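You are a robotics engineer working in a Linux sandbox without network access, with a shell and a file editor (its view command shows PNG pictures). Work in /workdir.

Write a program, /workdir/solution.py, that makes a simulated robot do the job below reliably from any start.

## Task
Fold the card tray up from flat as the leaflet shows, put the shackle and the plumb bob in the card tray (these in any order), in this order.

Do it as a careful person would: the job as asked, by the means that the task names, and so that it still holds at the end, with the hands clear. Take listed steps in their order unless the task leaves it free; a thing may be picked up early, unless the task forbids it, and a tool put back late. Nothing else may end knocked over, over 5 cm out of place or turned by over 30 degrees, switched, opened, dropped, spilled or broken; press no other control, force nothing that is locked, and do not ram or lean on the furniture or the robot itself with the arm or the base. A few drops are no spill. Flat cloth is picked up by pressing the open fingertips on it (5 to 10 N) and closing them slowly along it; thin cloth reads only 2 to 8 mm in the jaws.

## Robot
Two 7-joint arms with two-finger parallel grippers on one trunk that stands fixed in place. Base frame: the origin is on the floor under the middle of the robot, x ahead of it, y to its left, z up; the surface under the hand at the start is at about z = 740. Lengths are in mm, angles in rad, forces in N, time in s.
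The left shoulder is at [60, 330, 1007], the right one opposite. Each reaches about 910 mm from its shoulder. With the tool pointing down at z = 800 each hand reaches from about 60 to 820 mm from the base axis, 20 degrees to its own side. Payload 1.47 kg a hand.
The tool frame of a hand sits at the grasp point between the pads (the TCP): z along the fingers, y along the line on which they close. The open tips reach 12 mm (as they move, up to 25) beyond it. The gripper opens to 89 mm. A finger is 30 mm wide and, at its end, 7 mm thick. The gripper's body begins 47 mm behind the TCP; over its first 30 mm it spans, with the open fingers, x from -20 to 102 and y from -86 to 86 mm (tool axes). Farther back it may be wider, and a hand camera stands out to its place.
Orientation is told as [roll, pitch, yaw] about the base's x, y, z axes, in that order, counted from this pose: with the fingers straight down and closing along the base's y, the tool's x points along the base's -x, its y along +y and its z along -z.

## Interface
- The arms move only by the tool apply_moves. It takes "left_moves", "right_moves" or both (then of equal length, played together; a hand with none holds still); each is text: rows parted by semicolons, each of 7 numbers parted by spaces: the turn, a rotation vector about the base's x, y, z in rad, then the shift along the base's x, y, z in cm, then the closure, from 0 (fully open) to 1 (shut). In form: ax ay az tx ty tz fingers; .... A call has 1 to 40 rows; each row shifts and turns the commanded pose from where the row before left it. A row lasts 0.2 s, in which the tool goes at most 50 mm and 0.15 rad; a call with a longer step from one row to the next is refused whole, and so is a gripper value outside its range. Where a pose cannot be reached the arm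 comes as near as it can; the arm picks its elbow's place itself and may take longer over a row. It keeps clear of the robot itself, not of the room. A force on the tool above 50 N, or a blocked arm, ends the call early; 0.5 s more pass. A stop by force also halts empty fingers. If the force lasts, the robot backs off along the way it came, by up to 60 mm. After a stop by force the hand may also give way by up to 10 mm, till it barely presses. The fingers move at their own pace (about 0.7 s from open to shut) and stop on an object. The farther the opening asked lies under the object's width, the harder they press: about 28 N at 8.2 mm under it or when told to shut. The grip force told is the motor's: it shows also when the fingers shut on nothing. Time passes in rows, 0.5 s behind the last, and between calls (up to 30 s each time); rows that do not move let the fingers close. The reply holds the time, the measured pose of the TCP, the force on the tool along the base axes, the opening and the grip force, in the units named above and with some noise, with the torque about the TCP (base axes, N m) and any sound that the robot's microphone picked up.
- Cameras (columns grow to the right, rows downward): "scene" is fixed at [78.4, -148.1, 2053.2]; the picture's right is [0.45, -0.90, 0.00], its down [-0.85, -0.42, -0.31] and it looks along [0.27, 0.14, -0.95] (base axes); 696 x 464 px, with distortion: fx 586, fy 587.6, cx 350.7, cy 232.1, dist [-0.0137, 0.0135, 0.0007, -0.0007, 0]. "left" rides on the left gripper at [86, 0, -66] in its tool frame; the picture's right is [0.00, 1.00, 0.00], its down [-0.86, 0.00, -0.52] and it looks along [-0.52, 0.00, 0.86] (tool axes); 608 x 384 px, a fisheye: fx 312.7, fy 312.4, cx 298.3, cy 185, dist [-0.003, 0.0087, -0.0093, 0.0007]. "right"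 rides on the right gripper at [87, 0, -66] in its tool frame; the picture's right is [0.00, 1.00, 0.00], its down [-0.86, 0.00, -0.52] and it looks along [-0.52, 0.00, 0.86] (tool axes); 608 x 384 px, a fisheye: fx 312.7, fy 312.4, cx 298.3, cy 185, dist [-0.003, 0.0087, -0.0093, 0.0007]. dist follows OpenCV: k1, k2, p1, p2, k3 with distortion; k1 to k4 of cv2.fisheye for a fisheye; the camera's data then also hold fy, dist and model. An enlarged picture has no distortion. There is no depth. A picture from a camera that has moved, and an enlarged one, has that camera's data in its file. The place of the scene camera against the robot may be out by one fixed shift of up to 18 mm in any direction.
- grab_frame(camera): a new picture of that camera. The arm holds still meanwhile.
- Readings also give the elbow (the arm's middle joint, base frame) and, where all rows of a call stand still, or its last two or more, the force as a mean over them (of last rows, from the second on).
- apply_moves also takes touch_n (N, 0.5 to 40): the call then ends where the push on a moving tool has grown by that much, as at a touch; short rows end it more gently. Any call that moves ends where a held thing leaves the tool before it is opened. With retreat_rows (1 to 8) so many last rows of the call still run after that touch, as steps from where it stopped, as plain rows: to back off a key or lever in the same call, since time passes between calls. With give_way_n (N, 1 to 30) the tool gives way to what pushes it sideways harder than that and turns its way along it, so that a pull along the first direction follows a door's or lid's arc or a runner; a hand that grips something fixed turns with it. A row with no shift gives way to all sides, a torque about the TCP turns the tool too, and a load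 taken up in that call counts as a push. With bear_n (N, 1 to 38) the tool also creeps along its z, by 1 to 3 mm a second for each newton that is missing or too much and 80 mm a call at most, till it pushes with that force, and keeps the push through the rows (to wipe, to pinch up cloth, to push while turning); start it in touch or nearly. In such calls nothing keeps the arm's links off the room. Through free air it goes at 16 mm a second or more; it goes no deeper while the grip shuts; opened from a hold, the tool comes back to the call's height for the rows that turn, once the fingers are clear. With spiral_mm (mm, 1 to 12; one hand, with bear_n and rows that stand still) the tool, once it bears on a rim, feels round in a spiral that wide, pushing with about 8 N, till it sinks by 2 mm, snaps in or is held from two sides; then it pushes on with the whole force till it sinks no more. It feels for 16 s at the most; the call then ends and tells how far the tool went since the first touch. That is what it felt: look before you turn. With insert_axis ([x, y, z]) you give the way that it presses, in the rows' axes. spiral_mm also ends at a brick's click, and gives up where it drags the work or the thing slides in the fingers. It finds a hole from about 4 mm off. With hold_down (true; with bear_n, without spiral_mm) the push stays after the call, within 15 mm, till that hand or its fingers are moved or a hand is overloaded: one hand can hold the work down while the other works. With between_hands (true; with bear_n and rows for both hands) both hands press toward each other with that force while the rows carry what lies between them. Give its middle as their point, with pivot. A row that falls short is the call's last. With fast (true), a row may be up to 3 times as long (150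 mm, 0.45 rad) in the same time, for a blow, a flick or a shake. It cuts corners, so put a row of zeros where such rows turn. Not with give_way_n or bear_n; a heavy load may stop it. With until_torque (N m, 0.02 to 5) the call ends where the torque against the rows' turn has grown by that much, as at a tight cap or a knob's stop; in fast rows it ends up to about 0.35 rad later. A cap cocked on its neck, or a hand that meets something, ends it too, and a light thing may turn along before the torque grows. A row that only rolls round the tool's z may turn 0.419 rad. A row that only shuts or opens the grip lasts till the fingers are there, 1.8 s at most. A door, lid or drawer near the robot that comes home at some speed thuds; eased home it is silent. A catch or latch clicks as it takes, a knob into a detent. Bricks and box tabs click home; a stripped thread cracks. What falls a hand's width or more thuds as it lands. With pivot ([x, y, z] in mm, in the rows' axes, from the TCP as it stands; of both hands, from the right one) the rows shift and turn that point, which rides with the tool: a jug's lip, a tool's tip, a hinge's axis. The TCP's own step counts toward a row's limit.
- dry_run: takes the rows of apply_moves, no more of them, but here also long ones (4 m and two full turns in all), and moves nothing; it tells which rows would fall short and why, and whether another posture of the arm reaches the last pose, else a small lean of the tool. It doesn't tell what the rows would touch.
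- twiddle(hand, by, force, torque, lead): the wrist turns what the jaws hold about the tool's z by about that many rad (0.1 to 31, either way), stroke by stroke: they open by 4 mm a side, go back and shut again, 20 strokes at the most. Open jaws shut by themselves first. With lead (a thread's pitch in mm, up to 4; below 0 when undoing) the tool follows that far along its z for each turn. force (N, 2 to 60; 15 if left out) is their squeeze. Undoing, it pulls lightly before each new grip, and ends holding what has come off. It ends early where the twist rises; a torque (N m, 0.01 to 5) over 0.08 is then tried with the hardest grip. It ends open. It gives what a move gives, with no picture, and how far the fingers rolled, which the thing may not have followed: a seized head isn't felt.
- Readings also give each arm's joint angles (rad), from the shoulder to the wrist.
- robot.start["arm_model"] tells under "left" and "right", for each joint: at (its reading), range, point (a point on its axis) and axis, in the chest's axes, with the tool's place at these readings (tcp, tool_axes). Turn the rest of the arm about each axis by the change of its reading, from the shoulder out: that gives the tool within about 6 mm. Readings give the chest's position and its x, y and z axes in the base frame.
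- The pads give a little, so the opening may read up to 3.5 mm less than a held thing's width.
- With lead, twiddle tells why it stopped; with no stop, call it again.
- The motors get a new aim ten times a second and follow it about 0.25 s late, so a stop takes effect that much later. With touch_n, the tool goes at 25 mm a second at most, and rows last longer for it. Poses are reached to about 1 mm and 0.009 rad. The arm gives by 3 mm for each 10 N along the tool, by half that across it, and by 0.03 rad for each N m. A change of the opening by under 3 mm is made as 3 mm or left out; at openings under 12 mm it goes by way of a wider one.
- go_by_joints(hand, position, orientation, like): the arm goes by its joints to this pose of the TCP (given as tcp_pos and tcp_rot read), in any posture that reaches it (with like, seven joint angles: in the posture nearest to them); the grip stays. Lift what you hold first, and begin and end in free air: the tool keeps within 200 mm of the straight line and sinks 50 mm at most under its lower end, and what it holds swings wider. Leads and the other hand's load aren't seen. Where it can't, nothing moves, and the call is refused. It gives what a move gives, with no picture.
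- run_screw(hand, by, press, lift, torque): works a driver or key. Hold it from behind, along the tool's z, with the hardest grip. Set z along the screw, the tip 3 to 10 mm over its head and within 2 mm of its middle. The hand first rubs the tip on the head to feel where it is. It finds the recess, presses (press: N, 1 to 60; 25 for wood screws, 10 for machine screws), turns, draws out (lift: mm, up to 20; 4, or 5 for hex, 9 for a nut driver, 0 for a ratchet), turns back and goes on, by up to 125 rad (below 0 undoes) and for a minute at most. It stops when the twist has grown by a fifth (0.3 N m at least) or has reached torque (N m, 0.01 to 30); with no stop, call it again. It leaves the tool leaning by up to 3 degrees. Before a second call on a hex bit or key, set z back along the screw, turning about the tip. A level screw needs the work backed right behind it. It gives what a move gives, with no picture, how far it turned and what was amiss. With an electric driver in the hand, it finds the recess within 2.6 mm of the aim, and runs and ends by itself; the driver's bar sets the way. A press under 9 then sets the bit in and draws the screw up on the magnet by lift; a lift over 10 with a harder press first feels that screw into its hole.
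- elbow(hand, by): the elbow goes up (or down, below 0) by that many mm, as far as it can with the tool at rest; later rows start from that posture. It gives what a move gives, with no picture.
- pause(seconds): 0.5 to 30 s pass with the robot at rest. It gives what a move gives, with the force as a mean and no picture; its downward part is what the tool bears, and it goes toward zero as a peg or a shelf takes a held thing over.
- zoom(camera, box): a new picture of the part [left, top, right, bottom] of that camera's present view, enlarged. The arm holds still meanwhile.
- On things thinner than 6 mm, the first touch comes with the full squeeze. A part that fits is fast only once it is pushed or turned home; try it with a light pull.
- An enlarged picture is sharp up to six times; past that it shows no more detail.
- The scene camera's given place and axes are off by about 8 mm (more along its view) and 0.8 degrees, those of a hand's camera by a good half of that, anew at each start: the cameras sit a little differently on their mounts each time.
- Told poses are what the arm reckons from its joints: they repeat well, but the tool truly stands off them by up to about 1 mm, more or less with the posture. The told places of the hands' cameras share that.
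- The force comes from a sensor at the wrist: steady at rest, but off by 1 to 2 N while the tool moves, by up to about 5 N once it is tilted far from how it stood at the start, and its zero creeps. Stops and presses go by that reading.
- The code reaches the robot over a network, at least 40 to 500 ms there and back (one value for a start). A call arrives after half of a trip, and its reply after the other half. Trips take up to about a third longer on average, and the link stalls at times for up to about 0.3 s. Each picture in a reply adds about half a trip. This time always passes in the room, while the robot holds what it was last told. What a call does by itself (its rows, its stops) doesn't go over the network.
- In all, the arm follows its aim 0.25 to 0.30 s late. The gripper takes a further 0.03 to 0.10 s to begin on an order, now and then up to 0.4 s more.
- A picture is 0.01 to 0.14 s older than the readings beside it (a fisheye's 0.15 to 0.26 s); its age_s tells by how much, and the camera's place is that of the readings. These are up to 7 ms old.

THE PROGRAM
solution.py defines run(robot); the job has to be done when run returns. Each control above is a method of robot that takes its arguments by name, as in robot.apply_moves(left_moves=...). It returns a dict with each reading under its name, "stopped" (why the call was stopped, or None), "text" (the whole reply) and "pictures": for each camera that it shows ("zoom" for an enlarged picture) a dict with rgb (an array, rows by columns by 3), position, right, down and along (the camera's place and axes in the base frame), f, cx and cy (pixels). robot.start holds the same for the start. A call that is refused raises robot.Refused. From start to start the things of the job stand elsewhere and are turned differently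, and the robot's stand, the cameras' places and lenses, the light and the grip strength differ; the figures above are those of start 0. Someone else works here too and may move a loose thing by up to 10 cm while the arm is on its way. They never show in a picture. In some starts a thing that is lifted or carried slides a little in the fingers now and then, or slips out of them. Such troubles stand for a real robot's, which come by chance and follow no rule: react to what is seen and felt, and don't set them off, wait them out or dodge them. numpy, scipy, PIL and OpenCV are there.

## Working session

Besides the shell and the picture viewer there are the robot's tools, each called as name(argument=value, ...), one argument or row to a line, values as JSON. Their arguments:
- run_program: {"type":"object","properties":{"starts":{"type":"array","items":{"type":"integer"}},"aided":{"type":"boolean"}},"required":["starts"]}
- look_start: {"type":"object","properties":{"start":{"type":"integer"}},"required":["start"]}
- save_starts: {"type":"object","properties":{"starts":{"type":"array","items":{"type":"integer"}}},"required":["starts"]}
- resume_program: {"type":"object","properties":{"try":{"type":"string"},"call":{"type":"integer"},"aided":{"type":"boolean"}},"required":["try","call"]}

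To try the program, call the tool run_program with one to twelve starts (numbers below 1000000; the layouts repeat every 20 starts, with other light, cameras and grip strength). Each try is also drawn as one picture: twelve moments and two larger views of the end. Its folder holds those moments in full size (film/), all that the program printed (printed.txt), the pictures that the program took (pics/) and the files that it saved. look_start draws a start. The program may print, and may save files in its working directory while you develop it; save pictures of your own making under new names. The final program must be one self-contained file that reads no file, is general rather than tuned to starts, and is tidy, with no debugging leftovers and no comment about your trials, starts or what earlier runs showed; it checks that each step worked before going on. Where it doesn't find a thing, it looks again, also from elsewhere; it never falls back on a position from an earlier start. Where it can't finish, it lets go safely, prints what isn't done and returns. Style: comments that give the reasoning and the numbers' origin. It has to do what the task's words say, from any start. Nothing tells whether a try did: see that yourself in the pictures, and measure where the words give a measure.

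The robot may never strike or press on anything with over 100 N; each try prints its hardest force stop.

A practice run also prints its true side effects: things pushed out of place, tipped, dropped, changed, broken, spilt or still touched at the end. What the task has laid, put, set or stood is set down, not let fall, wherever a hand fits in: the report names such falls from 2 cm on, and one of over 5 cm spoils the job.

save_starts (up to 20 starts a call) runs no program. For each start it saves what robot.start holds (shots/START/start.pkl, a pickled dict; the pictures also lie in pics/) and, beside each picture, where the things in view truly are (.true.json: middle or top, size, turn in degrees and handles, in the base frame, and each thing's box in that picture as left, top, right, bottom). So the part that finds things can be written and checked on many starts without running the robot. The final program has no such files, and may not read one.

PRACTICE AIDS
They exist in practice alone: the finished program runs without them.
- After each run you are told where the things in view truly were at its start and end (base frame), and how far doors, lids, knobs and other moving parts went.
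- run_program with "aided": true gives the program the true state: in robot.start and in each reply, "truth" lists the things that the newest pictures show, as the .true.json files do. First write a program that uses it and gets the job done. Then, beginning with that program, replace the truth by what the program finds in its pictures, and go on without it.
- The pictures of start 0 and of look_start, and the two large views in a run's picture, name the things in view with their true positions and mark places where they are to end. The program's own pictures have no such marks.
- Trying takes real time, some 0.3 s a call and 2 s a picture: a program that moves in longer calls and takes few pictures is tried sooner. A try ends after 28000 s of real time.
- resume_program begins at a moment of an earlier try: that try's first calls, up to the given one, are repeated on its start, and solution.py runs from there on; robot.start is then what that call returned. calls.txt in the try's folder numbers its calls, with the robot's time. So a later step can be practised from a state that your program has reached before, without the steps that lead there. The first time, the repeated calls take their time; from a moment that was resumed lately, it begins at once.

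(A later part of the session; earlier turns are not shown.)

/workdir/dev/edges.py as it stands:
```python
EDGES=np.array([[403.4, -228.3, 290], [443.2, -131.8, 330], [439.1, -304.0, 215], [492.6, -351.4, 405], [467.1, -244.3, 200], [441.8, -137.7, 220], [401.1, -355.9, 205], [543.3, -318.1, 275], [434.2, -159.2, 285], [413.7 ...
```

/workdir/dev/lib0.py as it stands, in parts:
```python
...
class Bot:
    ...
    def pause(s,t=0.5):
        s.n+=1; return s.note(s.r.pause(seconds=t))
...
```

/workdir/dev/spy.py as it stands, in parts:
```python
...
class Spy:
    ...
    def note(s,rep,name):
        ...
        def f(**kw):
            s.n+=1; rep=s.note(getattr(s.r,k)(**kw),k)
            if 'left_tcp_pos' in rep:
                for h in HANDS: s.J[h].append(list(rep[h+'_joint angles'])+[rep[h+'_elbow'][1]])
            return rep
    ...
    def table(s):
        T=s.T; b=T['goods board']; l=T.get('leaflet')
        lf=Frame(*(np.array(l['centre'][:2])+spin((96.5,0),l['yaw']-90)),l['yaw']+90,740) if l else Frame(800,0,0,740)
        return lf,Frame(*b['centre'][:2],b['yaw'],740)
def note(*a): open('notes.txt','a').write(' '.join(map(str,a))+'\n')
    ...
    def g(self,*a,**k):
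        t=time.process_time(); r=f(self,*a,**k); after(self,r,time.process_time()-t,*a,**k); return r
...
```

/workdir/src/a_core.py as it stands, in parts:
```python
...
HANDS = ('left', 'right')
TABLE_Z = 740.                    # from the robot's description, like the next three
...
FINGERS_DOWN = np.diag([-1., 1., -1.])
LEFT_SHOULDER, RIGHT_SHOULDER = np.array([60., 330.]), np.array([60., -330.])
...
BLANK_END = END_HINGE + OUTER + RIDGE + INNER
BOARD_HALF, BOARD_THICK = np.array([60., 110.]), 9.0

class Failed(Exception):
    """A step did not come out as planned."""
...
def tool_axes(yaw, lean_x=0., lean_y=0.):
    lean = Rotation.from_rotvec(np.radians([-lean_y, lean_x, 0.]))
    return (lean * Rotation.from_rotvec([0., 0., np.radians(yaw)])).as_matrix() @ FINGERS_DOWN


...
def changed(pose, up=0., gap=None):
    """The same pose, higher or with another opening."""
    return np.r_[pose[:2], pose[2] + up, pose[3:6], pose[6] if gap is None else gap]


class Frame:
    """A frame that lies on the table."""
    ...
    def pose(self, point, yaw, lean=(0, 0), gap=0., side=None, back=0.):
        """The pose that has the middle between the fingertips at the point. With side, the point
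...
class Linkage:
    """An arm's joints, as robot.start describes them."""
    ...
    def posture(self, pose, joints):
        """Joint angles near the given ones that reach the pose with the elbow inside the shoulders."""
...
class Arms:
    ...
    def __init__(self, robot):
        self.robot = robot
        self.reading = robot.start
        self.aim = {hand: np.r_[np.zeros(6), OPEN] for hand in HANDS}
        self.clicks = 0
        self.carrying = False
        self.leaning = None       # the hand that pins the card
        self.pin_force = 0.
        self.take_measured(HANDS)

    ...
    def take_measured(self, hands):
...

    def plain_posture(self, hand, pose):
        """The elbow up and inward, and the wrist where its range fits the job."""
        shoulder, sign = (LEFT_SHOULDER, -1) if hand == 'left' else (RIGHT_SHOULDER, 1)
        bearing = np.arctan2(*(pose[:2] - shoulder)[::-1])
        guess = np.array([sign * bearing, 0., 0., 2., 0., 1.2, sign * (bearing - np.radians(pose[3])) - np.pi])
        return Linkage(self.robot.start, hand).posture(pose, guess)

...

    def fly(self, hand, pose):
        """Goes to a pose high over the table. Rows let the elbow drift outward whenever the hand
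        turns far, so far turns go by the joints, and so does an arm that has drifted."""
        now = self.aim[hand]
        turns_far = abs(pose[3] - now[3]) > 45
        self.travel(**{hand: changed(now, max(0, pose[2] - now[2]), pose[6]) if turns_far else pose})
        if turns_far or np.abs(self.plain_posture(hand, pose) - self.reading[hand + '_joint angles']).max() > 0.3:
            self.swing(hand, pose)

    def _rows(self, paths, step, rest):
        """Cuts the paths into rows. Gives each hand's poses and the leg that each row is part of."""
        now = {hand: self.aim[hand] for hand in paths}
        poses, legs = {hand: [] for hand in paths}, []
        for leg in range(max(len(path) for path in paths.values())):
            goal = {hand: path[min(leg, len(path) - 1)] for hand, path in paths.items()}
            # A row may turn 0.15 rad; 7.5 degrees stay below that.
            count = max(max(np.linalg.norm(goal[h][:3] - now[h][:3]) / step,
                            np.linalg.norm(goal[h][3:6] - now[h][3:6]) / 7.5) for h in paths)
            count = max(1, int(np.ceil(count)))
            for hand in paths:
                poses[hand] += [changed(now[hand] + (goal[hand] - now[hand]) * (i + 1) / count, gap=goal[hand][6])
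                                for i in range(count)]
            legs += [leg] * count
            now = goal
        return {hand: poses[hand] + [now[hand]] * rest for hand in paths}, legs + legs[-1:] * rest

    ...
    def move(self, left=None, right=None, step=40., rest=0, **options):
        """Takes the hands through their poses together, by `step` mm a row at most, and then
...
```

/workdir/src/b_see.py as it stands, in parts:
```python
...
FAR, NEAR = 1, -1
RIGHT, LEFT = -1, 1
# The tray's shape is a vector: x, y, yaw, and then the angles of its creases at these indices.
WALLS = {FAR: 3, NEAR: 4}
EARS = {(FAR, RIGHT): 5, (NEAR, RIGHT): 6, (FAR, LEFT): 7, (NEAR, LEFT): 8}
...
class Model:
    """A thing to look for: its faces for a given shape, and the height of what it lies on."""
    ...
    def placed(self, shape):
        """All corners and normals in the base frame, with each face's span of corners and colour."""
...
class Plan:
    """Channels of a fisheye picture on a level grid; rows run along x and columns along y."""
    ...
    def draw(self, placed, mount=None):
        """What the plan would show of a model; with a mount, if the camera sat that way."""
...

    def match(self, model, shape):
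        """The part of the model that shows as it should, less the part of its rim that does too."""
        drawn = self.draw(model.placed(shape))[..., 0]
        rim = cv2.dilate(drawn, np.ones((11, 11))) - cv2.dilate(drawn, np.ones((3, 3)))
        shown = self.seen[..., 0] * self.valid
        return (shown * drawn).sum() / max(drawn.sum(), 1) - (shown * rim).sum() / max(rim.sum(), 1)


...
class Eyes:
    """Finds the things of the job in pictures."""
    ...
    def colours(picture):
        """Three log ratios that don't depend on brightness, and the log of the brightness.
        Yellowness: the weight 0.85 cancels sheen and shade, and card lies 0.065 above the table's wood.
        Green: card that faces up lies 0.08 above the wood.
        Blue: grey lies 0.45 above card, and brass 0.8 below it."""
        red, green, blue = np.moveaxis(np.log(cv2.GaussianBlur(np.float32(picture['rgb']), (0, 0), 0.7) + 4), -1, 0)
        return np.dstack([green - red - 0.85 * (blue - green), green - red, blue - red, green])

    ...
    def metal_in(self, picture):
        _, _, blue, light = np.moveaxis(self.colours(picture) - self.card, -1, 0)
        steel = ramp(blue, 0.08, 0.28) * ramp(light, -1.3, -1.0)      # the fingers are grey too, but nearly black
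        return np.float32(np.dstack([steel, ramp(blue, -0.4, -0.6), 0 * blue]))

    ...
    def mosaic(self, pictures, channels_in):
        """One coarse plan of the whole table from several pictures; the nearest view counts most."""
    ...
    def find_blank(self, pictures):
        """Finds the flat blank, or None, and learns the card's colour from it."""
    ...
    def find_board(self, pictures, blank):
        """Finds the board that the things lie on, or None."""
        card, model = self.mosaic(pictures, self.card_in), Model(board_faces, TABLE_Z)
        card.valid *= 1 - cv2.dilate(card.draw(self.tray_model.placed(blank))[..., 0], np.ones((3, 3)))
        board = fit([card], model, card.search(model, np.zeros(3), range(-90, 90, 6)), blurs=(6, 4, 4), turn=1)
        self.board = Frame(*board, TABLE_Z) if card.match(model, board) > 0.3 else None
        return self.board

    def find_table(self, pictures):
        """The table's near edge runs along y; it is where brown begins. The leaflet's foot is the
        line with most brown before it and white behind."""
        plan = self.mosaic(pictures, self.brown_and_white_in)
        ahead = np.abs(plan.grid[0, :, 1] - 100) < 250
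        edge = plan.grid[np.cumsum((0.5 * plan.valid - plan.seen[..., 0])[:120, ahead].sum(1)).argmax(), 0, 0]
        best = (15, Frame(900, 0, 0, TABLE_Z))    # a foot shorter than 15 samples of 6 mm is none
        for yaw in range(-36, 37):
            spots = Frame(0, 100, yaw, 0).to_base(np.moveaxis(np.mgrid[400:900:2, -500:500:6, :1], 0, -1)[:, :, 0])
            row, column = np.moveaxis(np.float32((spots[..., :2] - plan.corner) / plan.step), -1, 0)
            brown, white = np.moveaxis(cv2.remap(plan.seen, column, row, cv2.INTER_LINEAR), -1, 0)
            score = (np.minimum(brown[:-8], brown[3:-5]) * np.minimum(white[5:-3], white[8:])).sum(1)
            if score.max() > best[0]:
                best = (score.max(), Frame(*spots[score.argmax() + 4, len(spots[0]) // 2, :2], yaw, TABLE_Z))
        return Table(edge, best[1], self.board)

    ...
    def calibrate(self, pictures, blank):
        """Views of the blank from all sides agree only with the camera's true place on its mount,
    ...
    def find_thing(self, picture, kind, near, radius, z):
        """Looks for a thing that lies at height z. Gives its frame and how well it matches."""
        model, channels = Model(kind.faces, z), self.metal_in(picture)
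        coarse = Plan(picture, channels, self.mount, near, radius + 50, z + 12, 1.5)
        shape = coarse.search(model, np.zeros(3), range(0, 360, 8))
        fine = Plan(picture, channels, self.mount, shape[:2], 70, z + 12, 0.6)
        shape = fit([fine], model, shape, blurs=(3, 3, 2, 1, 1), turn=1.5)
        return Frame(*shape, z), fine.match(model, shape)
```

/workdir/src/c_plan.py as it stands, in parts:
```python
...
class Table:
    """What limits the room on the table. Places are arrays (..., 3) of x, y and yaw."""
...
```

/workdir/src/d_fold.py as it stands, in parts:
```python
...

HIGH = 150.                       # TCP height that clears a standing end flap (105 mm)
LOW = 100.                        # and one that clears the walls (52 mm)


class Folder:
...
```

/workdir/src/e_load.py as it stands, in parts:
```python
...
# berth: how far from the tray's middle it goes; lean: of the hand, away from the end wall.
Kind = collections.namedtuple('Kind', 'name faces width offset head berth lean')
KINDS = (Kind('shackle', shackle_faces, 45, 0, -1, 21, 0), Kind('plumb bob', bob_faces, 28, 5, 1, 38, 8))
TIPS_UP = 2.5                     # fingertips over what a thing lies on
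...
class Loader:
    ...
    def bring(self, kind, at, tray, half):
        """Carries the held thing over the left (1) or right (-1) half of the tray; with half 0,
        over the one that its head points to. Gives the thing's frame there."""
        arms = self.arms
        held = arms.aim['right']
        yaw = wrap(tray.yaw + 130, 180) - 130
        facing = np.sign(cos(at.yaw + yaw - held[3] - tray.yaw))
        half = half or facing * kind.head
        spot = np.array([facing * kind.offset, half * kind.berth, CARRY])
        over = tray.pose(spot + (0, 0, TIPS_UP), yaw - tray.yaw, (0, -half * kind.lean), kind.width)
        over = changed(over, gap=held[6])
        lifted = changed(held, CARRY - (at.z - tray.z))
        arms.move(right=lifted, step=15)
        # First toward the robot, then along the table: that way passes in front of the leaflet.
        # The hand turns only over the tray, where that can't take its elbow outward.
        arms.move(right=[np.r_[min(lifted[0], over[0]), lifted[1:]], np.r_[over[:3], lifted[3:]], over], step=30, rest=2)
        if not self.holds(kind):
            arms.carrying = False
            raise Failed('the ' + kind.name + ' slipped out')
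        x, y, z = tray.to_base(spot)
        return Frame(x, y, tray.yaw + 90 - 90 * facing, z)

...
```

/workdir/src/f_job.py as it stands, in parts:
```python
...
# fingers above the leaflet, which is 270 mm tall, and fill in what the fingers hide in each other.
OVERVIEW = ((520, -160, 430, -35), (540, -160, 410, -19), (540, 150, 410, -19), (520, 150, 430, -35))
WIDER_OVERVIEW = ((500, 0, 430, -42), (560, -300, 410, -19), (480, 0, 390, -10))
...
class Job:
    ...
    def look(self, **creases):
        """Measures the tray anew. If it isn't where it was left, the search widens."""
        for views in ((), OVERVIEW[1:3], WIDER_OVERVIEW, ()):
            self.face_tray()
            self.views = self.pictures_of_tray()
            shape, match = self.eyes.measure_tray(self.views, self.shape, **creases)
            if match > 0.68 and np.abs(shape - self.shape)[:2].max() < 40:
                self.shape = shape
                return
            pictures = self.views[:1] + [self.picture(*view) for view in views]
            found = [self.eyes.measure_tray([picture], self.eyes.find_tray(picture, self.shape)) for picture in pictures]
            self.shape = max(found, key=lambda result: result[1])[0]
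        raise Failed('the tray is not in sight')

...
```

run_program(
  starts=[3,11],
  aided=true,
)

```text
start 3: the program ran to its end; ended at 237 s after 122 calls; force stops 0; side effects: none; picture: runs/046_start3/film.png
truly, at the start (base frame, mm): card tray middle [572.0, 41.0, 741.0], turned -110.0 degrees; shackle middle [611.0, -278.0, 759.0], turned 88.0 degrees; card tray inside top [576.0, 39.0, 743.0], turned -110.0 degrees; plumb bob middle [721.0, -282.0, 761.0], turned 168.0 degrees; card tray left front ear middle [534.0, 170.0, 741.0], turned to -0.0 degrees (shut 90.0, open 0.0); goods board middle [666.0, -280.0, 744.0], turned 88.0 degrees; card tray front wall middle [496.0, 68.0, 741.0], turned to -0.0 degrees (shut 90.0, open 0.0); card tray left outer wall middle [609.0, 147.0, 741.0], turned to 0.0 degrees (shut 90.0, open 0.0); card tray right inner wall middle [516.0, -116.0, 741.0], turned to -0.0 degrees (shut 90.0, open 0.0); card tray left wall top middle [619.0, 173.0, 741.0], turned to -0.0 degrees (shut 90.0, open 0.0); card tray right front ear middle [461.0, -36.0, 741.0], turned to -0.0 degrees (shut 90.0, open 0.0); card tray left inner wall middle [628.0, 198.0, 741.0], turned to -0.0 degrees (shut 90.0, open 0.0); card tray right wall top middle [525.0, -91.0, 741.0], turned to -0.0 degrees (shut 90.0, open 0.0); card tray right outer wall middle [534.0, -65.0, 741.0], turned to 0.0 degrees (shut 90.0, open 0.0); card tray right back ear middle [610.0, -89.0, 741.0], turned to -0.0 degrees (shut 90.0, open 0.0); card tray left back ear middle [683.0, 117.0, 741.0], turned to 0.0 degrees (shut 90.0, open 0.0)
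truly, at the end (base frame, mm): card tray middle [481.0, 131.0, 741.0], turned -87.0 degrees; shackle middle [484.0, 157.0, 752.0], turned 93.0 degrees; card tray inside top [485.0, 131.0, 743.0], turned -87.0 degrees; plumb bob middle [488.0, 92.0, 755.0], turned -177.0 degrees; card tray right outer wall middle [486.0, 18.0, 742.0], turned to 0.0 degrees (shut 90.0, open 0.0); card tray right wall top middle [488.0, -9.0, 742.0], turned to 0.0 degrees (shut 90.0, open 0.0); card tray right back ear middle [565.0, 25.0, 742.0], turned to 0.0 degrees (shut 90.0, open 0.0); card tray right inner wall middle [489.0, -36.0, 742.0], turned to 0.0 degrees (shut 90.0, open 0.0); card tray right front ear middle [407.0, 18.0, 742.0], turned to 0.0 degrees (shut 90.0, open 0.0); card tray back wall middle [561.0, 135.0, 742.0], turned to 0.0 degrees (shut 90.0, open 0.0); card tray front wall middle [400.0, 127.0, 742.0], turned to 0.0 degrees (shut 90.0, open 0.0); card tray left inner wall middle [473.0, 297.0, 742.0], turned to 0.0 degrees (shut 90.0, open 0.0); card tray left front ear middle [396.0, 236.0, 742.0], turned to 0.0 degrees (shut 90.0, open 0.0); card tray left wall top middle [474.0, 270.0, 742.0], turned to -0.0 degrees (shut 90.0, open 0.0); card tray left outer wall middle [475.0, 243.0, 742.0], turned to 0.0 degrees (shut 90.0, open 0.0); card tray left back ear middle [554.0, 244.0, 742.0], turned to 0.0 degrees (shut 90.0, open 0.0)
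truly, parts that move: card tray left front ear turns from 90 (shut) to 0 (open) degrees: -0 at the start, -0 to -0 on the way, 0 at the end; card tray front wall turns from 90 (shut) to 0 (open) degrees: -0 at the start, -0 to -0 on the way, 0 at the end; card tray left outer wall turns from 90 (shut) to 0 (open) degrees: 0 at the start, 0 to 0 on the way, 0 at the end; card tray right inner wall turns from 90 (shut) to 0 (open) degrees: -0 at the start, -0 to -0 on the way, 0 at the end; card tray left wall top turns from 90 (shut) to 0 (open) degrees: -0 at the start, -0 to -0 on the way, -0 at the end; card tray right front ear turns from 90 (shut) to 0 (open) degrees: -0 at the start, -0 to -0 on the way, 0 at the end; card tray left inner wall turns from 90 (shut) to 0 (open) degrees: -0 at the start, -0 to -0 on the way, 0 at the end; card tray right wall top turns from 90 (shut) to 0 (open) degrees: -0 at the start, -0 to -0 on the way, 0 at the end

start 11: the program ran to its end; ended at 231 s after 132 calls; force stops 0; side effects: none; picture: runs/046_start11/film.png
truly, at the start (base frame, mm): card tray middle [329.0, 248.0, 741.0], turned -115.0 degrees; shackle middle [445.0, -151.0, 759.0], turned -43.0 degrees; card tray inside top [333.0, 246.0, 743.0], turned -115.0 degrees; plumb bob middle [371.0, -232.0, 761.0], turned 37.0 degrees; card tray back wall middle [403.0, 214.0, 741.0], turned to -0.0 degrees (shut 90.0, open 0.0); leaflet middle [637.0, 274.0, 873.0], turned -103.0 degrees; goods board middle [409.0, -191.0, 744.0], turned -43.0 degrees; card tray left back ear middle [448.0, 313.0, 741.0], turned to 0.0 degrees (shut 90.0, open 0.0); card tray right back ear middle [355.0, 115.0, 741.0], turned to -0.0 degrees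 (shut 90.0, open 0.0); card tray left outer wall middle [377.0, 350.0, 741.0], turned to 0.0 degrees (shut 90.0, open 0.0); card tray right outer wall middle [282.0, 146.0, 741.0], turned to 0.0 degrees (shut 90.0, open 0.0); card tray left wall top middle [389.0, 374.0, 741.0], turned to -0.0 degrees (shut 90.0, open 0.0); card tray front wall middle [256.0, 282.0, 741.0], turned to -0.0 degrees (shut 90.0, open 0.0); card tray right wall top middle [270.0, 121.0, 741.0], turned to -0.0 degrees (shut 90.0, open 0.0); card tray left inner wall middle [400.0, 399.0, 741.0], turned to -0.0 degrees (shut 90.0, open 0.0); card tray left front ear middle [304.0, 380.0, 741.0], turned to -0.0 degrees (shut 90.0, open 0.0)
truly, at the end (base frame, mm): card tray middle [329.0, 168.0, 742.0], turned -83.0 degrees; shackle middle [445.0, -151.0, 759.0], turned -43.0 degrees; card tray inside top [333.0, 169.0, 743.0], turned -83.0 degrees; plumb bob middle [371.0, -232.0, 761.0], turned 37.0 degrees; card tray right outer wall middle [343.0, 57.0, 742.0], turned to -0.0 degrees (shut 90.0, open 0.0); card tray right wall top middle [346.0, 30.0, 741.0], turned to -0.0 degrees (shut 90.0, open 0.0); card tray right back ear middle [421.0, 69.0, 742.0], turned to 0.0 degrees (shut 90.0, open 0.0); card tray right inner wall middle [349.0, 3.0, 742.0], turned to 0.0 degrees (shut 90.0, open 0.0); card tray right front ear middle [264.0, 50.0, 742.0], turned to 0.0 degrees (shut 90.0, open 0.0); card tray back wall middle [410.0, 178.0, 742.0], turned to 0.0 degrees (shut 90.0, open 0.0); card tray front wall middle [249.0, 159.0, 742.0], turned to -0.0 degrees (shut 90.0, open 0.0); card tray left inner wall middle [309.0, 334.0, 742.0], turned to 0.0 degrees (shut 90.0, open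 0.0); card tray left wall top middle [313.0, 307.0, 741.0], turned to 0.0 degrees (shut 90.0, open 0.0); card tray left outer wall middle [316.0, 280.0, 742.0], turned to -0.0 degrees (shut 90.0, open 0.0); card tray left back ear middle [395.0, 287.0, 742.0], turned to -0.0 degrees (shut 90.0, open 0.0); card tray left front ear middle [238.0, 268.0, 742.0], turned to 0.0 degrees (shut 90.0, open 0.0)
truly, parts that move: card tray back wall turns from 90 (shut) to 0 (open) degrees: -0 at the start, -0 to -0 on the way, 0 at the end; card tray left back ear turns from 90 (shut) to 0 (open) degrees: 0 at the start, 0 to 0 on the way, -0 at the end; card tray right back ear turns from 90 (shut) to 0 (open) degrees: -0 at the start, -0 to -0 on the way, 0 at the end; card tray left outer wall turns from 90 (shut) to 0 (open) degrees: 0 at the start, 0 to 0 on the way, -0 at the end; card tray right outer wall turns from 90 (shut) to 0 (open) degrees: 0 at the start, 0 to 0 on the way, -0 at the end; card tray left wall top turns from 90 (shut) to 0 (open) degrees: -0 at the start, -0 to -0 on the way, 0 at the end; card tray front wall turns from 90 (shut) to 0 (open) degrees: -0 at the start, -0 to -0 on the way, -0 at the end; card tray right wall top turns from 90 (shut) to 0 (open) degrees: -0 at the start, -0 to -0 on the way, -0 at the end
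Broken off: stopped in row 6 (right hand): the arm was blocked (forearm on something outside); the commanded pose is now the measured one
Broken off: stopped in row 7 (right hand): the arm was blocked (forearm on something outside); the commanded pose is now the measured one
Broken off: stopped in row 6 (right hand): the arm was blocked (forearm on something outside); the commanded pose is now the measured one
Broken off: stopped in row 7 (right hand): the arm was blocked (forearm on something outside); the commanded pose is now the measured one
Broken off: stopped in row 6 (right hand): the arm was blocked (forearm on something outside); the commanded pose is now the measured one
Broken off: stopped in row 7 (right hand): the arm was blocked (forearm on something outside); the commanded pose is now the measured one
Broken off: stopped in row 6 (right hand): the arm was blocked (forearm on something outside); the commanded pose is now the measured one
Broken off: stopped in row 7 (right hand): the arm was blocked (forearm on something outside); the commanded pose is now the measured one
Broken off: stopped in row 6 (right hand): the arm was blocked (forearm on something outside); the commanded pose is now the measured one
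Not done: the tray is not folded, the shackle is not in it, the plumb bob is not in it (a thing could not be put in).
```

```bash
cd /workdir; cat runs/046_start3/notes.txt; echo; head -20 runs/046_start11/notes.txt; cat runs/046_start*/moves.txt; cat dev/jl.py; python3 dev/jl.py 046_start11 1 62 right | cut -c1-150
```

```text
42 look @573,42,-19 W0,0 E0,0 F0,0,0 | err [0.9 1.2 0.2] W-0,-0 E-0,-0 F0,-0,-0 
survey edge 379 lf 691,232,11 board 672,-284,-93 mount [-2.   0.4 10.7  0.2 -0.2 -0. ] card [0.10999999940395355, -0.15000000596046448, -0.46000000834465027, 5.139999866485596] | err edge -26 lf 3/0 board 6,-4/89
   slide to 517,102,-19
60 look @526,99,-22 W0,0 E0,0 F0,0,0 | err [ 0.9  2.  -0.1] W-0,-0 E-0,0 F-0,0,0 
   slide to 480,135,4
78 look @481,132,3 W0,0 E0,0 F0,0,0 | err [-0.1  1.2 -0.2] W-0,-0 E0,-0 F-0,0,0 
   82 shackle r170 z749 611,-282,178 q0.82 | err 0,-1/0 z759
   85 shackle r110 z749 610,-282,177 q0.83 | err 1,-1/-1 z759
   91 shackle r20 z806 477,153,180 q0.65 | err 5,-2/-3 z815
   lower -0.6 shift 3,0 gap 42.9
99 look @481,132,3 W0,0 E0,0 F0,0,0 | err [ 0.1  1.4 -0.2] W0,0 E0,0 F0,0,0 elb-346
   99 shackle r70 z743 483,154,184 q0.83 | err 1,-2/1 z752
   99 plumb bob r70 z743 506,152,264 q0.50 | err 295,-380/96 z761
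   103 plumb bob r170 z749 717,-280,169 q0.61 | err -1,-1/1 z761
   106 plumb bob r110 z749 714,-280,168 q0.72 | err 2,-1/-0 z761
   112 plumb bob r20 z806 476,94,182 q0.74 | err 5,-1/-1 z818
   lower -0.8 shift 2,0 gap 27.6
122 look @481,132,3 W0,0 E0,0 F0,0,0 | err [ 0.   1.3 -0.2] W0,0 E0,0 F0,0,0 
   122 shackle r70 z743 483,153,184 q0.84 | err 1,-1/1 z752
   122 plumb bob r70 z743 481,93,183 q0.83 | err 2,-1/-0 z755
end 122 236.8

42 look @328,248,-25 W0,0 E0,0 F0,0,0 | err [-0.8  0.5  0.1] W-0,-0 E-0,-0 F0,-0,-0 
survey edge 178 lf 477,-3,-12 board 411,-197,-42 mount [-1.9  3.1 -0.6  0.2  0.2 -0.1] card [0.05000000074505806, -0.20000000298023224, -0.47999998927116394, 4.949999809265137] | err edge -17 lf 3/1 board 2,-6/-89
   slide to 330,165,8
60 look @328,169,7 W0,0 E0,0 F0,0,0 | err [-0.8  1.4  0.1] W0,-0 E0,0 F-0,-0,0 
67 look @328,169,7 W0,0 E0,0 F0,0,0 | err [-0.8  1.1  0.1] W0,-0 E0,0 F-0,-0,0 elb-387
   67 shackle r70 z743 244,123,222 q0.00 | err 63,328/175 z759
   67 plumb bob r70 z743 244,123,224 q0.00 | err 107,359/-173 z761
76 look @328,169,7 W0,0 E0,0 F0,0,0 | err [-0.7  1.3  0.1] W0,-0 E0,0 F-0,-0,0 elb-375
   76 shackle r70 z743 259,120,48 q0.00 | err 72,316/1 z759
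   76 plumb bob r70 z743 255,96,322 q0.00 | err 100,332/-75 z761
83 look @328,169,7 W0,0 E0,0 F0,0,0 | err [-0.7  1.4  0.1] W0,-0 E0,0 F-0,-0,0 elb-383
   83 shackle r70 z743 260,122,48 q0.00 | err 73,317/1 z759
   83 plumb bob r70 z743 245,107,134 q0.00 | err 98,346/97 z761
92 look @328,169,7 W0,0 E0,0 F0,0,0 | err [-0.7  1.1  0.1] W0,-0 E0,0 F-0,-0,0 elb-385
   92 shackle r70 z743 244,124,223 q0.00 | err 64,329/176 z759
   92 plumb bob r70 z743 255,126,40 q0.00 | err 118,355/3 z761
99 look @328,169,7 W0,0 E0,0 F0,0,0 | err [-0.6  1.3  0.1] W0,-0 E0,0 F-0,-0,0 elb-383
   99 shackle r70 z743 261,129,42 q0.00 | err 79,321/-5 z759
   99 plumb bob r70 z743 255,126,40 q0.00 | err 118,356/3 z761
108 look @328,169,7 W0,0 E0,0 F0,0,0 | err [-0.7  1.4  0.1] W0,-0 E0,0 F-0,-0,0 elb-379
51 card tray [329.0, 248.0, 741.0] -115 -> [329.0, 168.0, 742.0] -83
51 card tray [572.0, 41.0, 741.0] -110 -> [525.0, 97.0, 742.0] -112
69 card tray [525.0, 97.0, 742.0] -112 -> [481.0, 131.0, 742.0] -87
89 shackle [611.0, -278.0, 759.0] 88 -> [611.0, -278.0, 815.0] 88
90 shackle [611.0, -278.0, 815.0] 88 -> [482.0, 157.0, 815.0] 93
93 shackle [484.0, 157.0, 815.0] 93 -> [484.0, 157.0, 752.0] 93
110 plumb bob [721.0, -282.0, 761.0] 168 -> [721.0, -282.0, 818.0] 168
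111 plumb bob [721.0, -282.0, 818.0] 168 -> [486.0, 94.0, 818.0] -177
114 plumb bob [487.0, 95.0, 819.0] -177 -> [487.0, 94.0, 756.0] -177
import sys,re
run,a,b,h=sys.argv[1],int(sys.argv[2]),int(sys.argv[3]),sys.argv[4]
for blk in open('runs/%s/log.txt'%run).read().split('=== ')[1:]:
    n=int(blk.split()[0])
    if not a<=n<=b or 'tcp_pos' not in blk: continue
    g=lambda k:(re.search(k+r': (.*)',blk) or [0,''])[1].replace(', ',' ')
    r=lambda s,d:' '.join('%.*f'%(d,float(x)) for x in s[1:-1].split())
    print(n,r(g(h+'_tcp_pos'),0),'|',r(g(h+'_tcp_rot'),2),'|',r(g(h+'_joint angles'),2),'|',r(g(h+'_elbow'),0))
1 488 -67 1034 | 0.00 0.00 0.00 | 0.23 0.09 0.34 1.75 -0.03 1.31 -2.57 | 128 -296 1295
2 488 -67 1034 | 0.00 0.00 0.00 | 0.23 0.09 0.34 1.75 -0.03 1.31 -2.57 | 128 -296 1295
3 488 -67 1034 | 0.00 0.00 0.00 | 0.23 0.09 0.34 1.75 -0.03 1.31 -2.57 | 128 -296 1295
4 488 -67 1034 | 0.00 0.00 0.00 | 0.23 0.09 0.34 1.75 -0.03 1.31 -2.57 | 128 -296 1295
5 488 -67 1066 | 0.00 -0.00 0.00 | 0.23 0.08 0.34 1.66 -0.03 1.40 -2.57 | 128 -296 1295
6 486 -160 1066 | 0.00 0.61 -3.14 | 0.00 -0.50 0.41 2.42 -0.08 0.62 0.48 | -37 -309 1288
7 487 -160 1066 | 0.00 0.61 -3.14 | 0.00 -0.50 0.41 2.42 -0.08 0.62 0.48 | -37 -309 1288
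9 479 -160 1060 | -0.00 0.33 -3.14 | 0.03 -0.35 0.36 2.20 0.00 0.96 0.39 | 5 -313 1299
11 479 150 1059 | 0.00 0.34 3.14 | 0.47 0.48 0.67 1.31 -0.61 1.31 1.18 | 198 -224 1249
12 479 150 1060 | 0.00 0.33 3.14 | 0.92 0.40 0.03 1.32 -0.29 1.24 1.02 | 157 -199 1256
13 479 151 1059 | 0.00 0.33 3.14 | 0.92 0.40 0.03 1.32 -0.30 1.24 1.02 | 157 -199 1256
15 487 150 1066 | 0.00 0.61 -3.14 | 1.01 0.29 -0.02 1.55 -0.59 1.01 1.24 | 132 -216 1272
17 487 150 1066 | 0.00 0.61 -3.14 | 1.01 0.29 -0.02 1.55 -0.59 1.01 1.24 | 132 -216 1272
18 400 170 1020 | 0.00 0.00 -0.52 | 0.94 0.47 0.05 1.27 -0.02 1.41 -1.64 | 163 -184 1245
19 400 170 1020 | 0.00 0.00 -0.52 | 0.94 0.47 0.05 1.27 -0.02 1.41 -1.63 | 163 -185 1245
21 400 170 1020 | 0.00 0.00 -0.52 | 0.94 0.47 0.05 1.27 -0.02 1.41 -1.63 | 163 -185 1245
22 400 170 1020 | 0.00 0.00 -1.83 | 0.96 0.46 0.02 1.27 -0.01 1.41 -0.33 | 162 -184 1245
23 400 170 1020 | 0.00 0.00 -1.83 | 0.96 0.46 0.02 1.27 -0.01 1.41 -0.33 | 162 -183 1245
25 400 170 1020 | 0.00 0.00 -1.83 | 0.96 0.46 0.02 1.27 -0.01 1.41 -0.33 | 162 -183 1245
26 400 170 1020 | 0.00 0.00 -3.14 | 1.02 0.47 -0.06 1.27 0.03 1.41 0.96 | 156 -180 1245
27 400 170 1020 | 0.00 0.00 -3.14 | 1.02 0.47 -0.06 1.27 0.03 1.41 0.96 | 156 -180 1245
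29 400 170 1020 | 0.00 0.00 -3.14 | 1.02 0.47 -0.06 1.27 0.03 1.41 0.96 | 156 -180 1245
30 400 170 1020 | -0.00 0.00 1.83 | 0.98 0.46 -0.00 1.27 0.00 1.41 2.28 | 160 -183 1246
31 400 170 1020 | -0.00 0.00 1.83 | 0.98 0.46 -0.00 1.27 0.00 1.41 2.28 | 160 -183 1246
33 400 170 1020 | -0.00 0.00 1.83 | 0.98 0.46 -0.00 1.27 0.00 1.41 2.28 | 160 -183 1246
34 281 243 969 | -0.00 0.33 -3.14 | 1.30 0.42 0.01 1.53 -0.36 1.13 1.45 | 104 -169 1253
35 281 243 970 | -0.00 0.33 -3.14 | 1.30 0.42 0.01 1.53 -0.36 1.13 1.45 | 104 -169 1253
37 364 143 934 | 0.00 -0.00 3.14 | 0.99 0.34 0.02 1.70 -0.01 1.11 1.01 | 140 -208 1266
39 277 249 969 | -0.00 0.34 -3.14 | 1.30 0.44 0.03 1.50 -0.37 1.14 1.47 | 105 -164 1250
41 362 148 934 | 0.00 0.00 -3.14 | 0.97 0.35 0.04 1.69 -0.02 1.11 1.02 | 142 -206 1265
43 192 133 825 | 0.00 -0.01 -1.58 | 0.97 0.26 0.33 2.17 -0.13 0.73 -0.18 | 116 -219 1277
44 192 133 825 | 0.00 -0.00 -1.58 | 0.97 0.26 0.33 2.17 -0.13 0.73 -0.18 | 116 -219 1277
45 192 132 773 | -0.01 0.00 -1.57 | 1.02 0.37 0.27 2.20 -0.16 0.59 -0.17 | 129 -192 1262
46 192 132 773 | -0.01 0.00 -1.57 | 1.02 0.37 0.27 2.20 -0.16 0.59 -0.17 | 128 -192 1262
47 192 132 773 | -0.01 0.00 -1.57 | 1.02 0.37 0.27 2.20 -0.16 0.59 -0.17 | 128 -192 1262
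48 192 133 765 | -0.01 0.00 -1.57 | 1.02 0.39 0.26 2.20 -0.18 0.56 -0.16 | 131 -187 1258
49 192 133 765 | 0.00 -0.00 -1.57 | 1.03 0.39 0.26 2.20 -0.19 0.57 -0.14 | 130 -187 1258
50 199 136 764 | 0.00 0.00 -1.57 | 1.02 0.41 0.26 2.18 -0.18 0.58 -0.16 | 133 -185 1256
51 286 3 764 | 0.00 0.00 -1.57 | 0.74 0.19 0.23 2.50 -0.10 0.46 -0.53 | 131 -250 1285
52 285 -2 764 | 0.00 0.00 -1.57 | 0.74 0.18 0.22 2.52 -0.10 0.45 -0.52 | 129 -252 1286
53 283 -2 840 | 0.00 -0.00 -1.57 | 0.72 -0.03 0.26 2.48 0.01 0.69 -0.60 | 82 -293 1301
54 283 -2 840 | 0.00 -0.00 -1.57 | 0.72 -0.03 0.26 2.48 0.01 0.69 -0.60 | 83 -293 1301
55 284 -2 970 | 0.00 0.00 -1.57 | 0.71 -0.25 0.24 2.29 0.06 1.09 -0.65 | 34 -335 1304
56 279 165 969 | 0.00 0.33 3.14 | 1.18 0.17 0.10 1.88 -0.39 1.03 1.46 | 94 -236 1287
57 279 165 969 | 0.00 0.33 3.14 | 1.18 0.17 0.10 1.88 -0.39 1.03 1.46 | 94 -236 1287
59 363 64 934 | -0.00 0.00 -3.14 | 0.92 0.12 0.00 2.00 0.00 1.02 0.91 | 113 -261 1292
61 360 -99 954 | 0.01 0.21 -3.13 | 0.85 -0.41 -0.12 2.52 -0.24 0.89 0.87 | 19 -385 1297
62 359 -96 968 | 0.01 0.20 -3.13 | 0.85 -0.42 -0.11 2.49 -0.23 0.94 0.86 | 17 -387 1296
```

View /workdir/runs/046_start11/film.png

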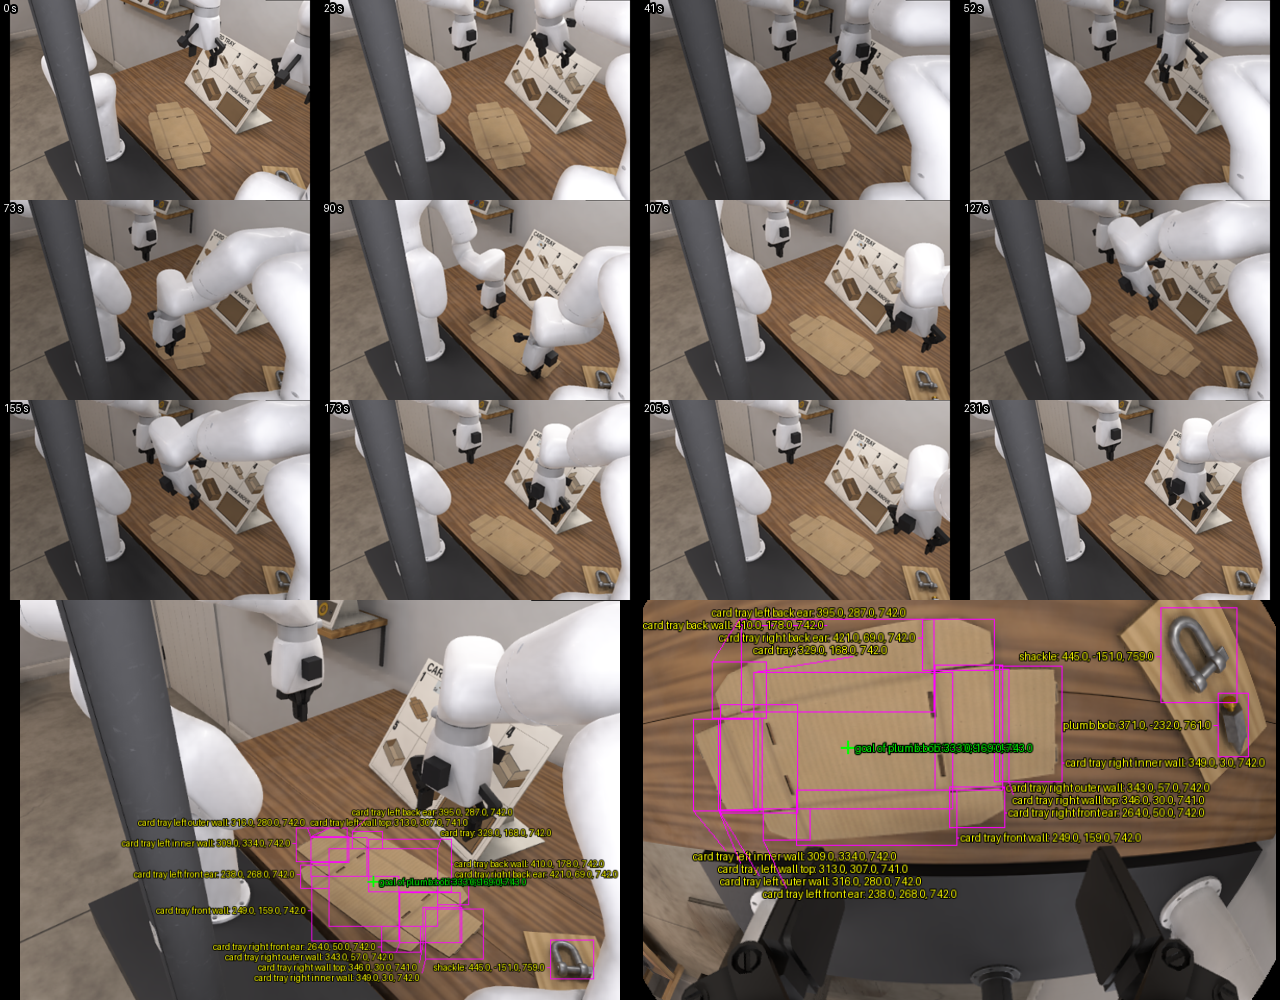

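```bash
cd /workdir; cat > dev/v0.py <<'E'
import pickle,glob,sys,time,numpy as np,cv2
cv2.setNumThreads(1)
for f in('src/a_core.py','src/b_see.py','src/c_plan.py','src/d_fold.py','src/e_load.py','src/f_job.py','dev/edges.py'): exec(open(f).read())
exec(open('dev/spy.py').read().split('def note(*a)')[0])
def load(run): return [dict(pickle.load(open(f,'rb')),n=int(f.split('pic_')[1][:-4])) for f in sorted(glob.glob('runs/%s/pic_*.pkl'%run),key=lambda f:int(f.split('pic_')[1][:-4]))]
class Tr(Spy):
    def __init__(s): s.T={}
    def see(s,d):
        for t in d['truth'] or []: s.T[t['name']]=t
def show(plans,model,shape):
    return np.vstack([np.hstack([np.uint8(p.seen*p.valid[...,None]*255),np.uint8(p.draw(model.placed(shape))*255)]) for p in plans])
def setup(run):
    D=load(run); P=[d['pic'] for d in D]; S=Tr(); [S.see(d) for d in D[:10]]; E=Eyes(); b=E.find_blank(P[:4]); E.find_board(P[:4],b); b=E.calibrate(P[4:10],b)
    return D,P,S,E,b
E
cat > dev/v2.py <<'E'
exec(open('dev/v0.py').read())
rows=[]
for run in sys.argv[1:]:
    D,P,S,E,b=setup(run); P=P[:4]; T=E.find_table(P); print(T.edge)
    rgb=E.mosaic(P,lambda p:np.float32(p['rgb'])); c=E.mosaic(P,E.card_in); g=E.mosaic(P,E.brown_and_white_in)
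    im=np.uint8(rgb.seen).copy(); im[int((T.edge-100)/3),::3]=(0,255,0); im[int((EDGES[int(run.split('start')[1])%20,2]-100)/3),::3]=(255,0,0)
    rows.append(np.hstack([im,np.uint8(c.seen*255),np.uint8(np.dstack([g.seen,g.valid*0])*255)])[::-1,::-1])
cv2.imwrite('v/o.png',cv2.resize(np.vstack(rows)[:,:,::-1],None,fx=1.6,fy=1.6,interpolation=cv2.INTER_NEAREST))
E
python3 dev/v2.py 046_start3 046_start11
```

```text
379.0
175.0
```

View /workdir/v/o.png

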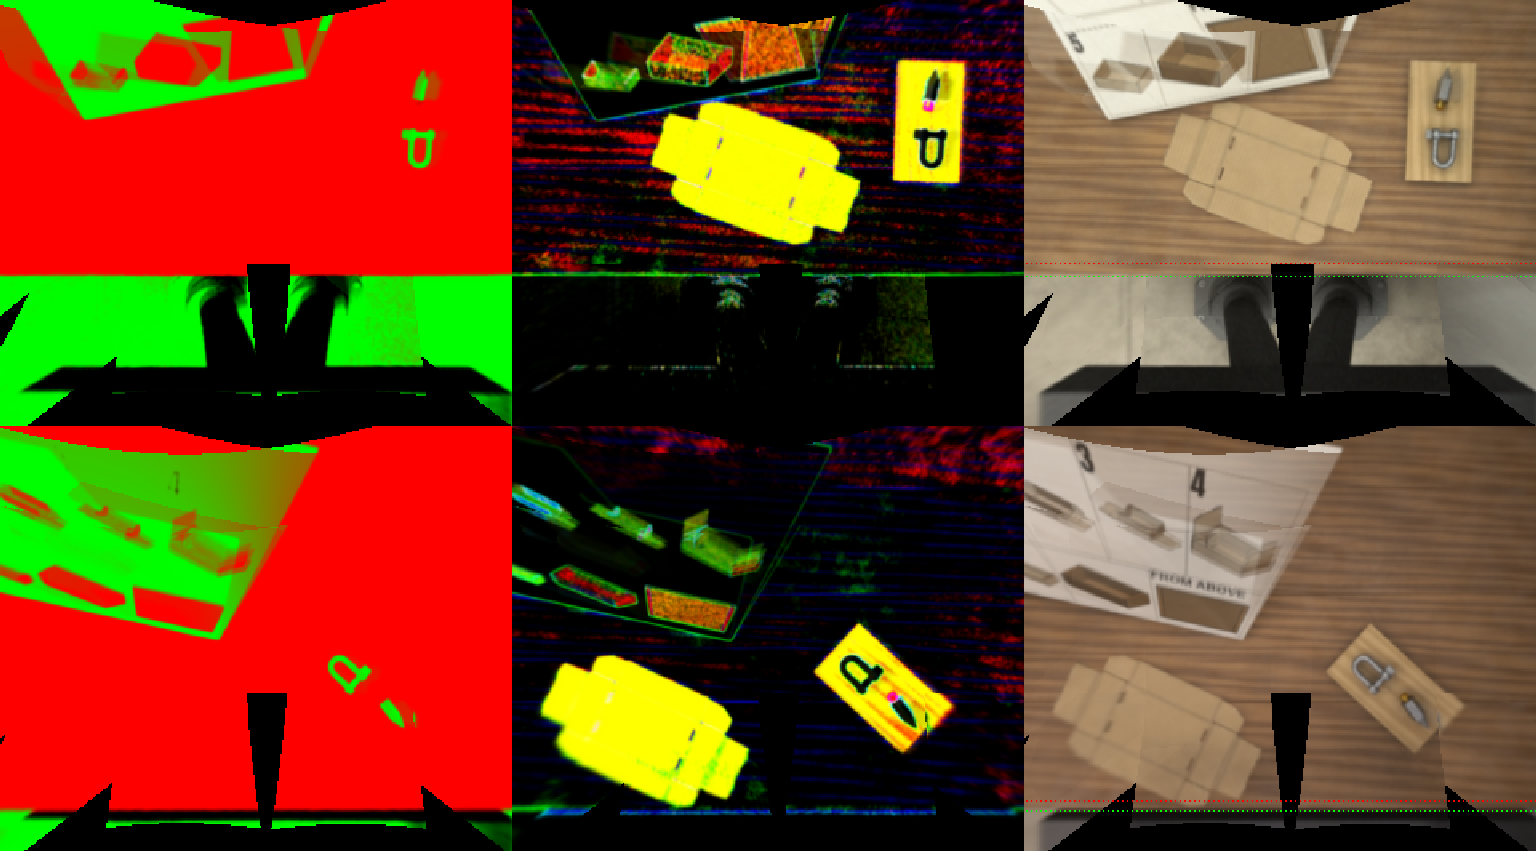

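```bash
cd /workdir; cat > dev/ed.py <<'E'
def sub(f,a,b):
    f='/workdir/'+f; s=open(f).read(); assert s.count(a)==1,(f,a,s.count(a)); open(f,'w').write(s.replace(a,b))
def cut(f,a,b,new):
    f='/workdir/'+f; s=open(f).read(); assert s.count(a)==1,(f,a,s.count(a)); i=s.index(a); j=s.index(b,i); open(f,'w').write(s[:i]+new+s[j:])
E
python3 - <<'E'
exec(open('dev/ed.py').read())
cut('src/a_core.py','    def plain_posture','    def _rows','''    def fly(self, hand, pose):
        """Goes by the joints to a pose high over the table. Rows let the elbow drift outward on long
        ways, and an arm may begin with its wrist wound to the other end; this sets the elbow up and
        inward, and the wrist where its range fits the job."""
        now = self.aim[hand]
        if now[2] < TABLE_Z + HIGH - 5 or now[6] != pose[6]:
            self.move(**{hand: changed(now, max(0, TABLE_Z + HIGH - now[2]), pose[6])}, rest=1)
        shoulder, sign = (LEFT_SHOULDER, -1) if hand == 'left' else (RIGHT_SHOULDER, 1)
        bearing = np.arctan2(*(pose[:2] - shoulder)[::-1])
        plain = np.array([sign * bearing, 0., 0., 2., 0., 1.2, sign * (bearing - np.radians(pose[3])) - np.pi])
        orientation = Rotation.from_matrix(tool_axes(*pose[3:6]) @ FINGERS_DOWN).as_euler('xyz')
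        try:
            stopped = self.robot.go_by_joints(hand=hand, position=pose[:3].tolist(), orientation=orientation.tolist(),
                                              like=self.linkages[hand].posture(pose, plain).tolist())['stopped']
        except self.robot.Refused as refusal:
            raise Failed(refusal) from None
        self.reading = self.robot.pause(seconds=0.5)      # a picture is up to 0.26 s older than its readings
        self.aim[hand] = pose
        self.take_measured([hand])
        if stopped:
            raise Failed(stopped)

''')
sub('src/a_core.py','''        self.reading = robot.start
''','''        self.reading = robot.start
        self.linkages = {hand: Linkage(robot.start, hand) for hand in HANDS}
''')
sub('src/d_fold.py','''HIGH = 150.                       # TCP height that clears a standing end flap (105 mm)
LOW = 100.                        # and one that clears the walls (52 mm)

''','')
sub('src/a_core.py','''BOARD_HALF, BOARD_THICK''','''HIGH = 150.                       # TCP height that clears a standing end flap (105 mm)
LOW = 100.                        # and one that clears the walls (52 mm)
BOARD_HALF, BOARD_THICK''')
cut('src/f_job.py','OVERVIEW = ((520','SEEN','''OVERVIEW = ((520, -160, 430, -35), (540, -160, 410, -19), (480, 0, 390, -10), (540, 150, 410, -19), (520, 150, 430, -35))
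WIDER_OVERVIEW = ((500, 230, 410, -19), (500, 0, 430, -42), (560, -300, 410, -19))
''')
sub('src/f_job.py','OVERVIEW[1:3]','OVERVIEW[1:4]')
sub('src/b_see.py','return Table(edge, best[1], self.board)','return Table(edge + 10, best[1], self.board)      # the edge is seen from afar, to about 10 mm')
sub('src/b_see.py','''    def match(self, model, shape):
        """The part of the model that shows as it should, less the part of its rim that does too."""
        drawn = self.draw(model.placed(shape))[..., 0]
''','''    def match(self, model, shape, channel=0):
        """The part of the model that shows as it should, less the part of its rim that does too."""
        drawn = self.draw(model.placed(shape))[..., channel]
''')
sub('src/b_see.py','shown = self.seen[..., 0] * self.valid','shown = self.seen[..., channel] * self.valid')
sub('src/b_see.py','return Frame(*shape, z), fine.match(model, shape)','return Frame(*shape, z), min(fine.match(model, shape, channel) for channel in kind.metals)')
sub('src/e_load.py',"""'name faces width offset head berth lean')
KINDS = (Kind('shackle', shackle_faces, 45, 0, -1, 21, 0), Kind('plumb bob', bob_faces, 28, 5, 1, 38, 8))""","""'name faces metals width offset head berth lean')
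KINDS = (Kind('shackle', shackle_faces, (STEEL,), 45, 0, -1, 21, 0),
         Kind('plumb bob', bob_faces, (STEEL, BRASS), 28, 5, 1, 38, 8))""")
sub('src/b_see.py','RIGHT, LEFT = -1, 1\n','RIGHT, LEFT = -1, 1\nSTEEL, BRASS = 0, 1               # the channels of Eyes.metal_in\n')
sub('src/e_load.py','np.r_[min(lifted[0], over[0]), lifted[1:]]','np.r_[min(lifted[0], over[0] + 120), lifted[1:]]')
E
cat > dev/v4.py <<'E'
exec(open('dev/v0.py').read())
m0=Plan.match
def m1(s,*a):
    r=m0(s,*a); Q.append(r); return r
Plan.match=m1; Q=[]
run=sys.argv[1]; D,P,S,E,b=setup(run)
for d in D:
    S.see(d)
    if d['n'] not in map(int,sys.argv[2:]): continue
    for k in KINDS:
      for kk in KINDS:
        t=S.T[kk.name]; z=t['centre'][2]-(10 if kk is KINDS[0] else 12); Q=[]
        F,q=E.find_thing(d['pic'],k,np.array(t['centre'][:2]),20,z)
        print(k.name[:2],'on',kk.name[:2],np.round(Q,2).tolist(),end=' | ')
    print(d['n'])
E
python3 dev/v4.py 046_start3 82 85 91 96 103 106 112 119 122 2>&1 | sed 's/\([0-9]\.[0-9][0-9]\)[0-9]*/\1/g'; ls runs/046_start3 | grep pic_ | tr '\n' ' '
```

```text
sh on sh [0.81] | sh on pl [0.21] | pl on sh [0.49, 0.0] | pl on pl [0.60, 0.68] | 82
sh on sh [0.82] | sh on pl [-0.0] | pl on sh [0.5, 0.0] | pl on pl [0.0, 0.0] | 85
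sh on sh [0.66] | sh on pl [0.0] | pl on sh [0.31, 0.0] | pl on pl [0.0, 0.0] | 91
sh on sh [-0.0] | sh on pl [0.23] | pl on sh [-0.00, 0.0] | pl on pl [0.61, 0.68] | 103
sh on sh [-0.0] | sh on pl [0.31] | pl on sh [-0.0, 0.0] | pl on pl [0.72, 0.38] | 106
sh on sh [0.80] | sh on pl [0.18] | pl on sh [0.50, 0.0] | pl on pl [0.74, 0.23] | 112
sh on sh [0.80] | sh on pl [0.30] | pl on sh [0.47, 0.0] | pl on pl [0.83, 0.40] | 122
pic_008.pkl pic_010.pkl pic_014.pkl pic_016.pkl pic_020.pkl pic_024.pkl pic_028.pkl pic_032.pkl pic_036.pkl pic_038.pkl pic_040.pkl pic_042.pkl pic_058.pkl pic_060.pkl pic_076.pkl pic_078.pkl pic_082.pkl pic_085.pkl pic_091.pkl pic_097.pkl pic_099.pkl pic_103.pkl pic_106.pkl pic_112.pkl pic_120.pkl pic_122.pkl 
```

```bash
cd /workdir; cat > dev/v5.py <<'E'
exec(open('dev/v0.py').read())
run=sys.argv[1]; D,P,S,E,b=setup(run); ims=[]
for d in D:
    S.see(d)
    for a in sys.argv[2:]:
        if int(a[:-1])!=d['n']: continue
        k=KINDS[a[-1]=='b']; t=S.T[k.name]; z=t['centre'][2]-(10 if k is KINDS[0] else 12); p=d['pic']
        F,q=E.find_thing(p,k,np.array(t['centre'][:2]),20,z); M=Model(k.faces,z)
        pl=Plan(p,E.metal_in(p),E.mount,F.xy,60,z+12,.5); rgb=Plan(p,np.float32(p['rgb']),E.mount,F.xy,60,z+12,.5); c=Plan(p,E.colours(p)-E.card.astype('f4'),E.mount,F.xy,60,z+12,.5)
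        ims.append(np.vstack([np.uint8(rgb.seen),np.uint8(pl.seen*pl.valid[...,None]*255),np.uint8(pl.draw(M.placed(np.r_[F.xy,F.yaw]))*255),np.uint8(np.dstack([np.clip(128+c.seen[...,2]*200,0,255)]*3))]))
cv2.imwrite('v/o.png',np.hstack(ims)[:,:,::-1])
E
python3 dev/v5.py 046_start3 85s 91s 103b 106b 112b 122b
```

```text
(no output)
```

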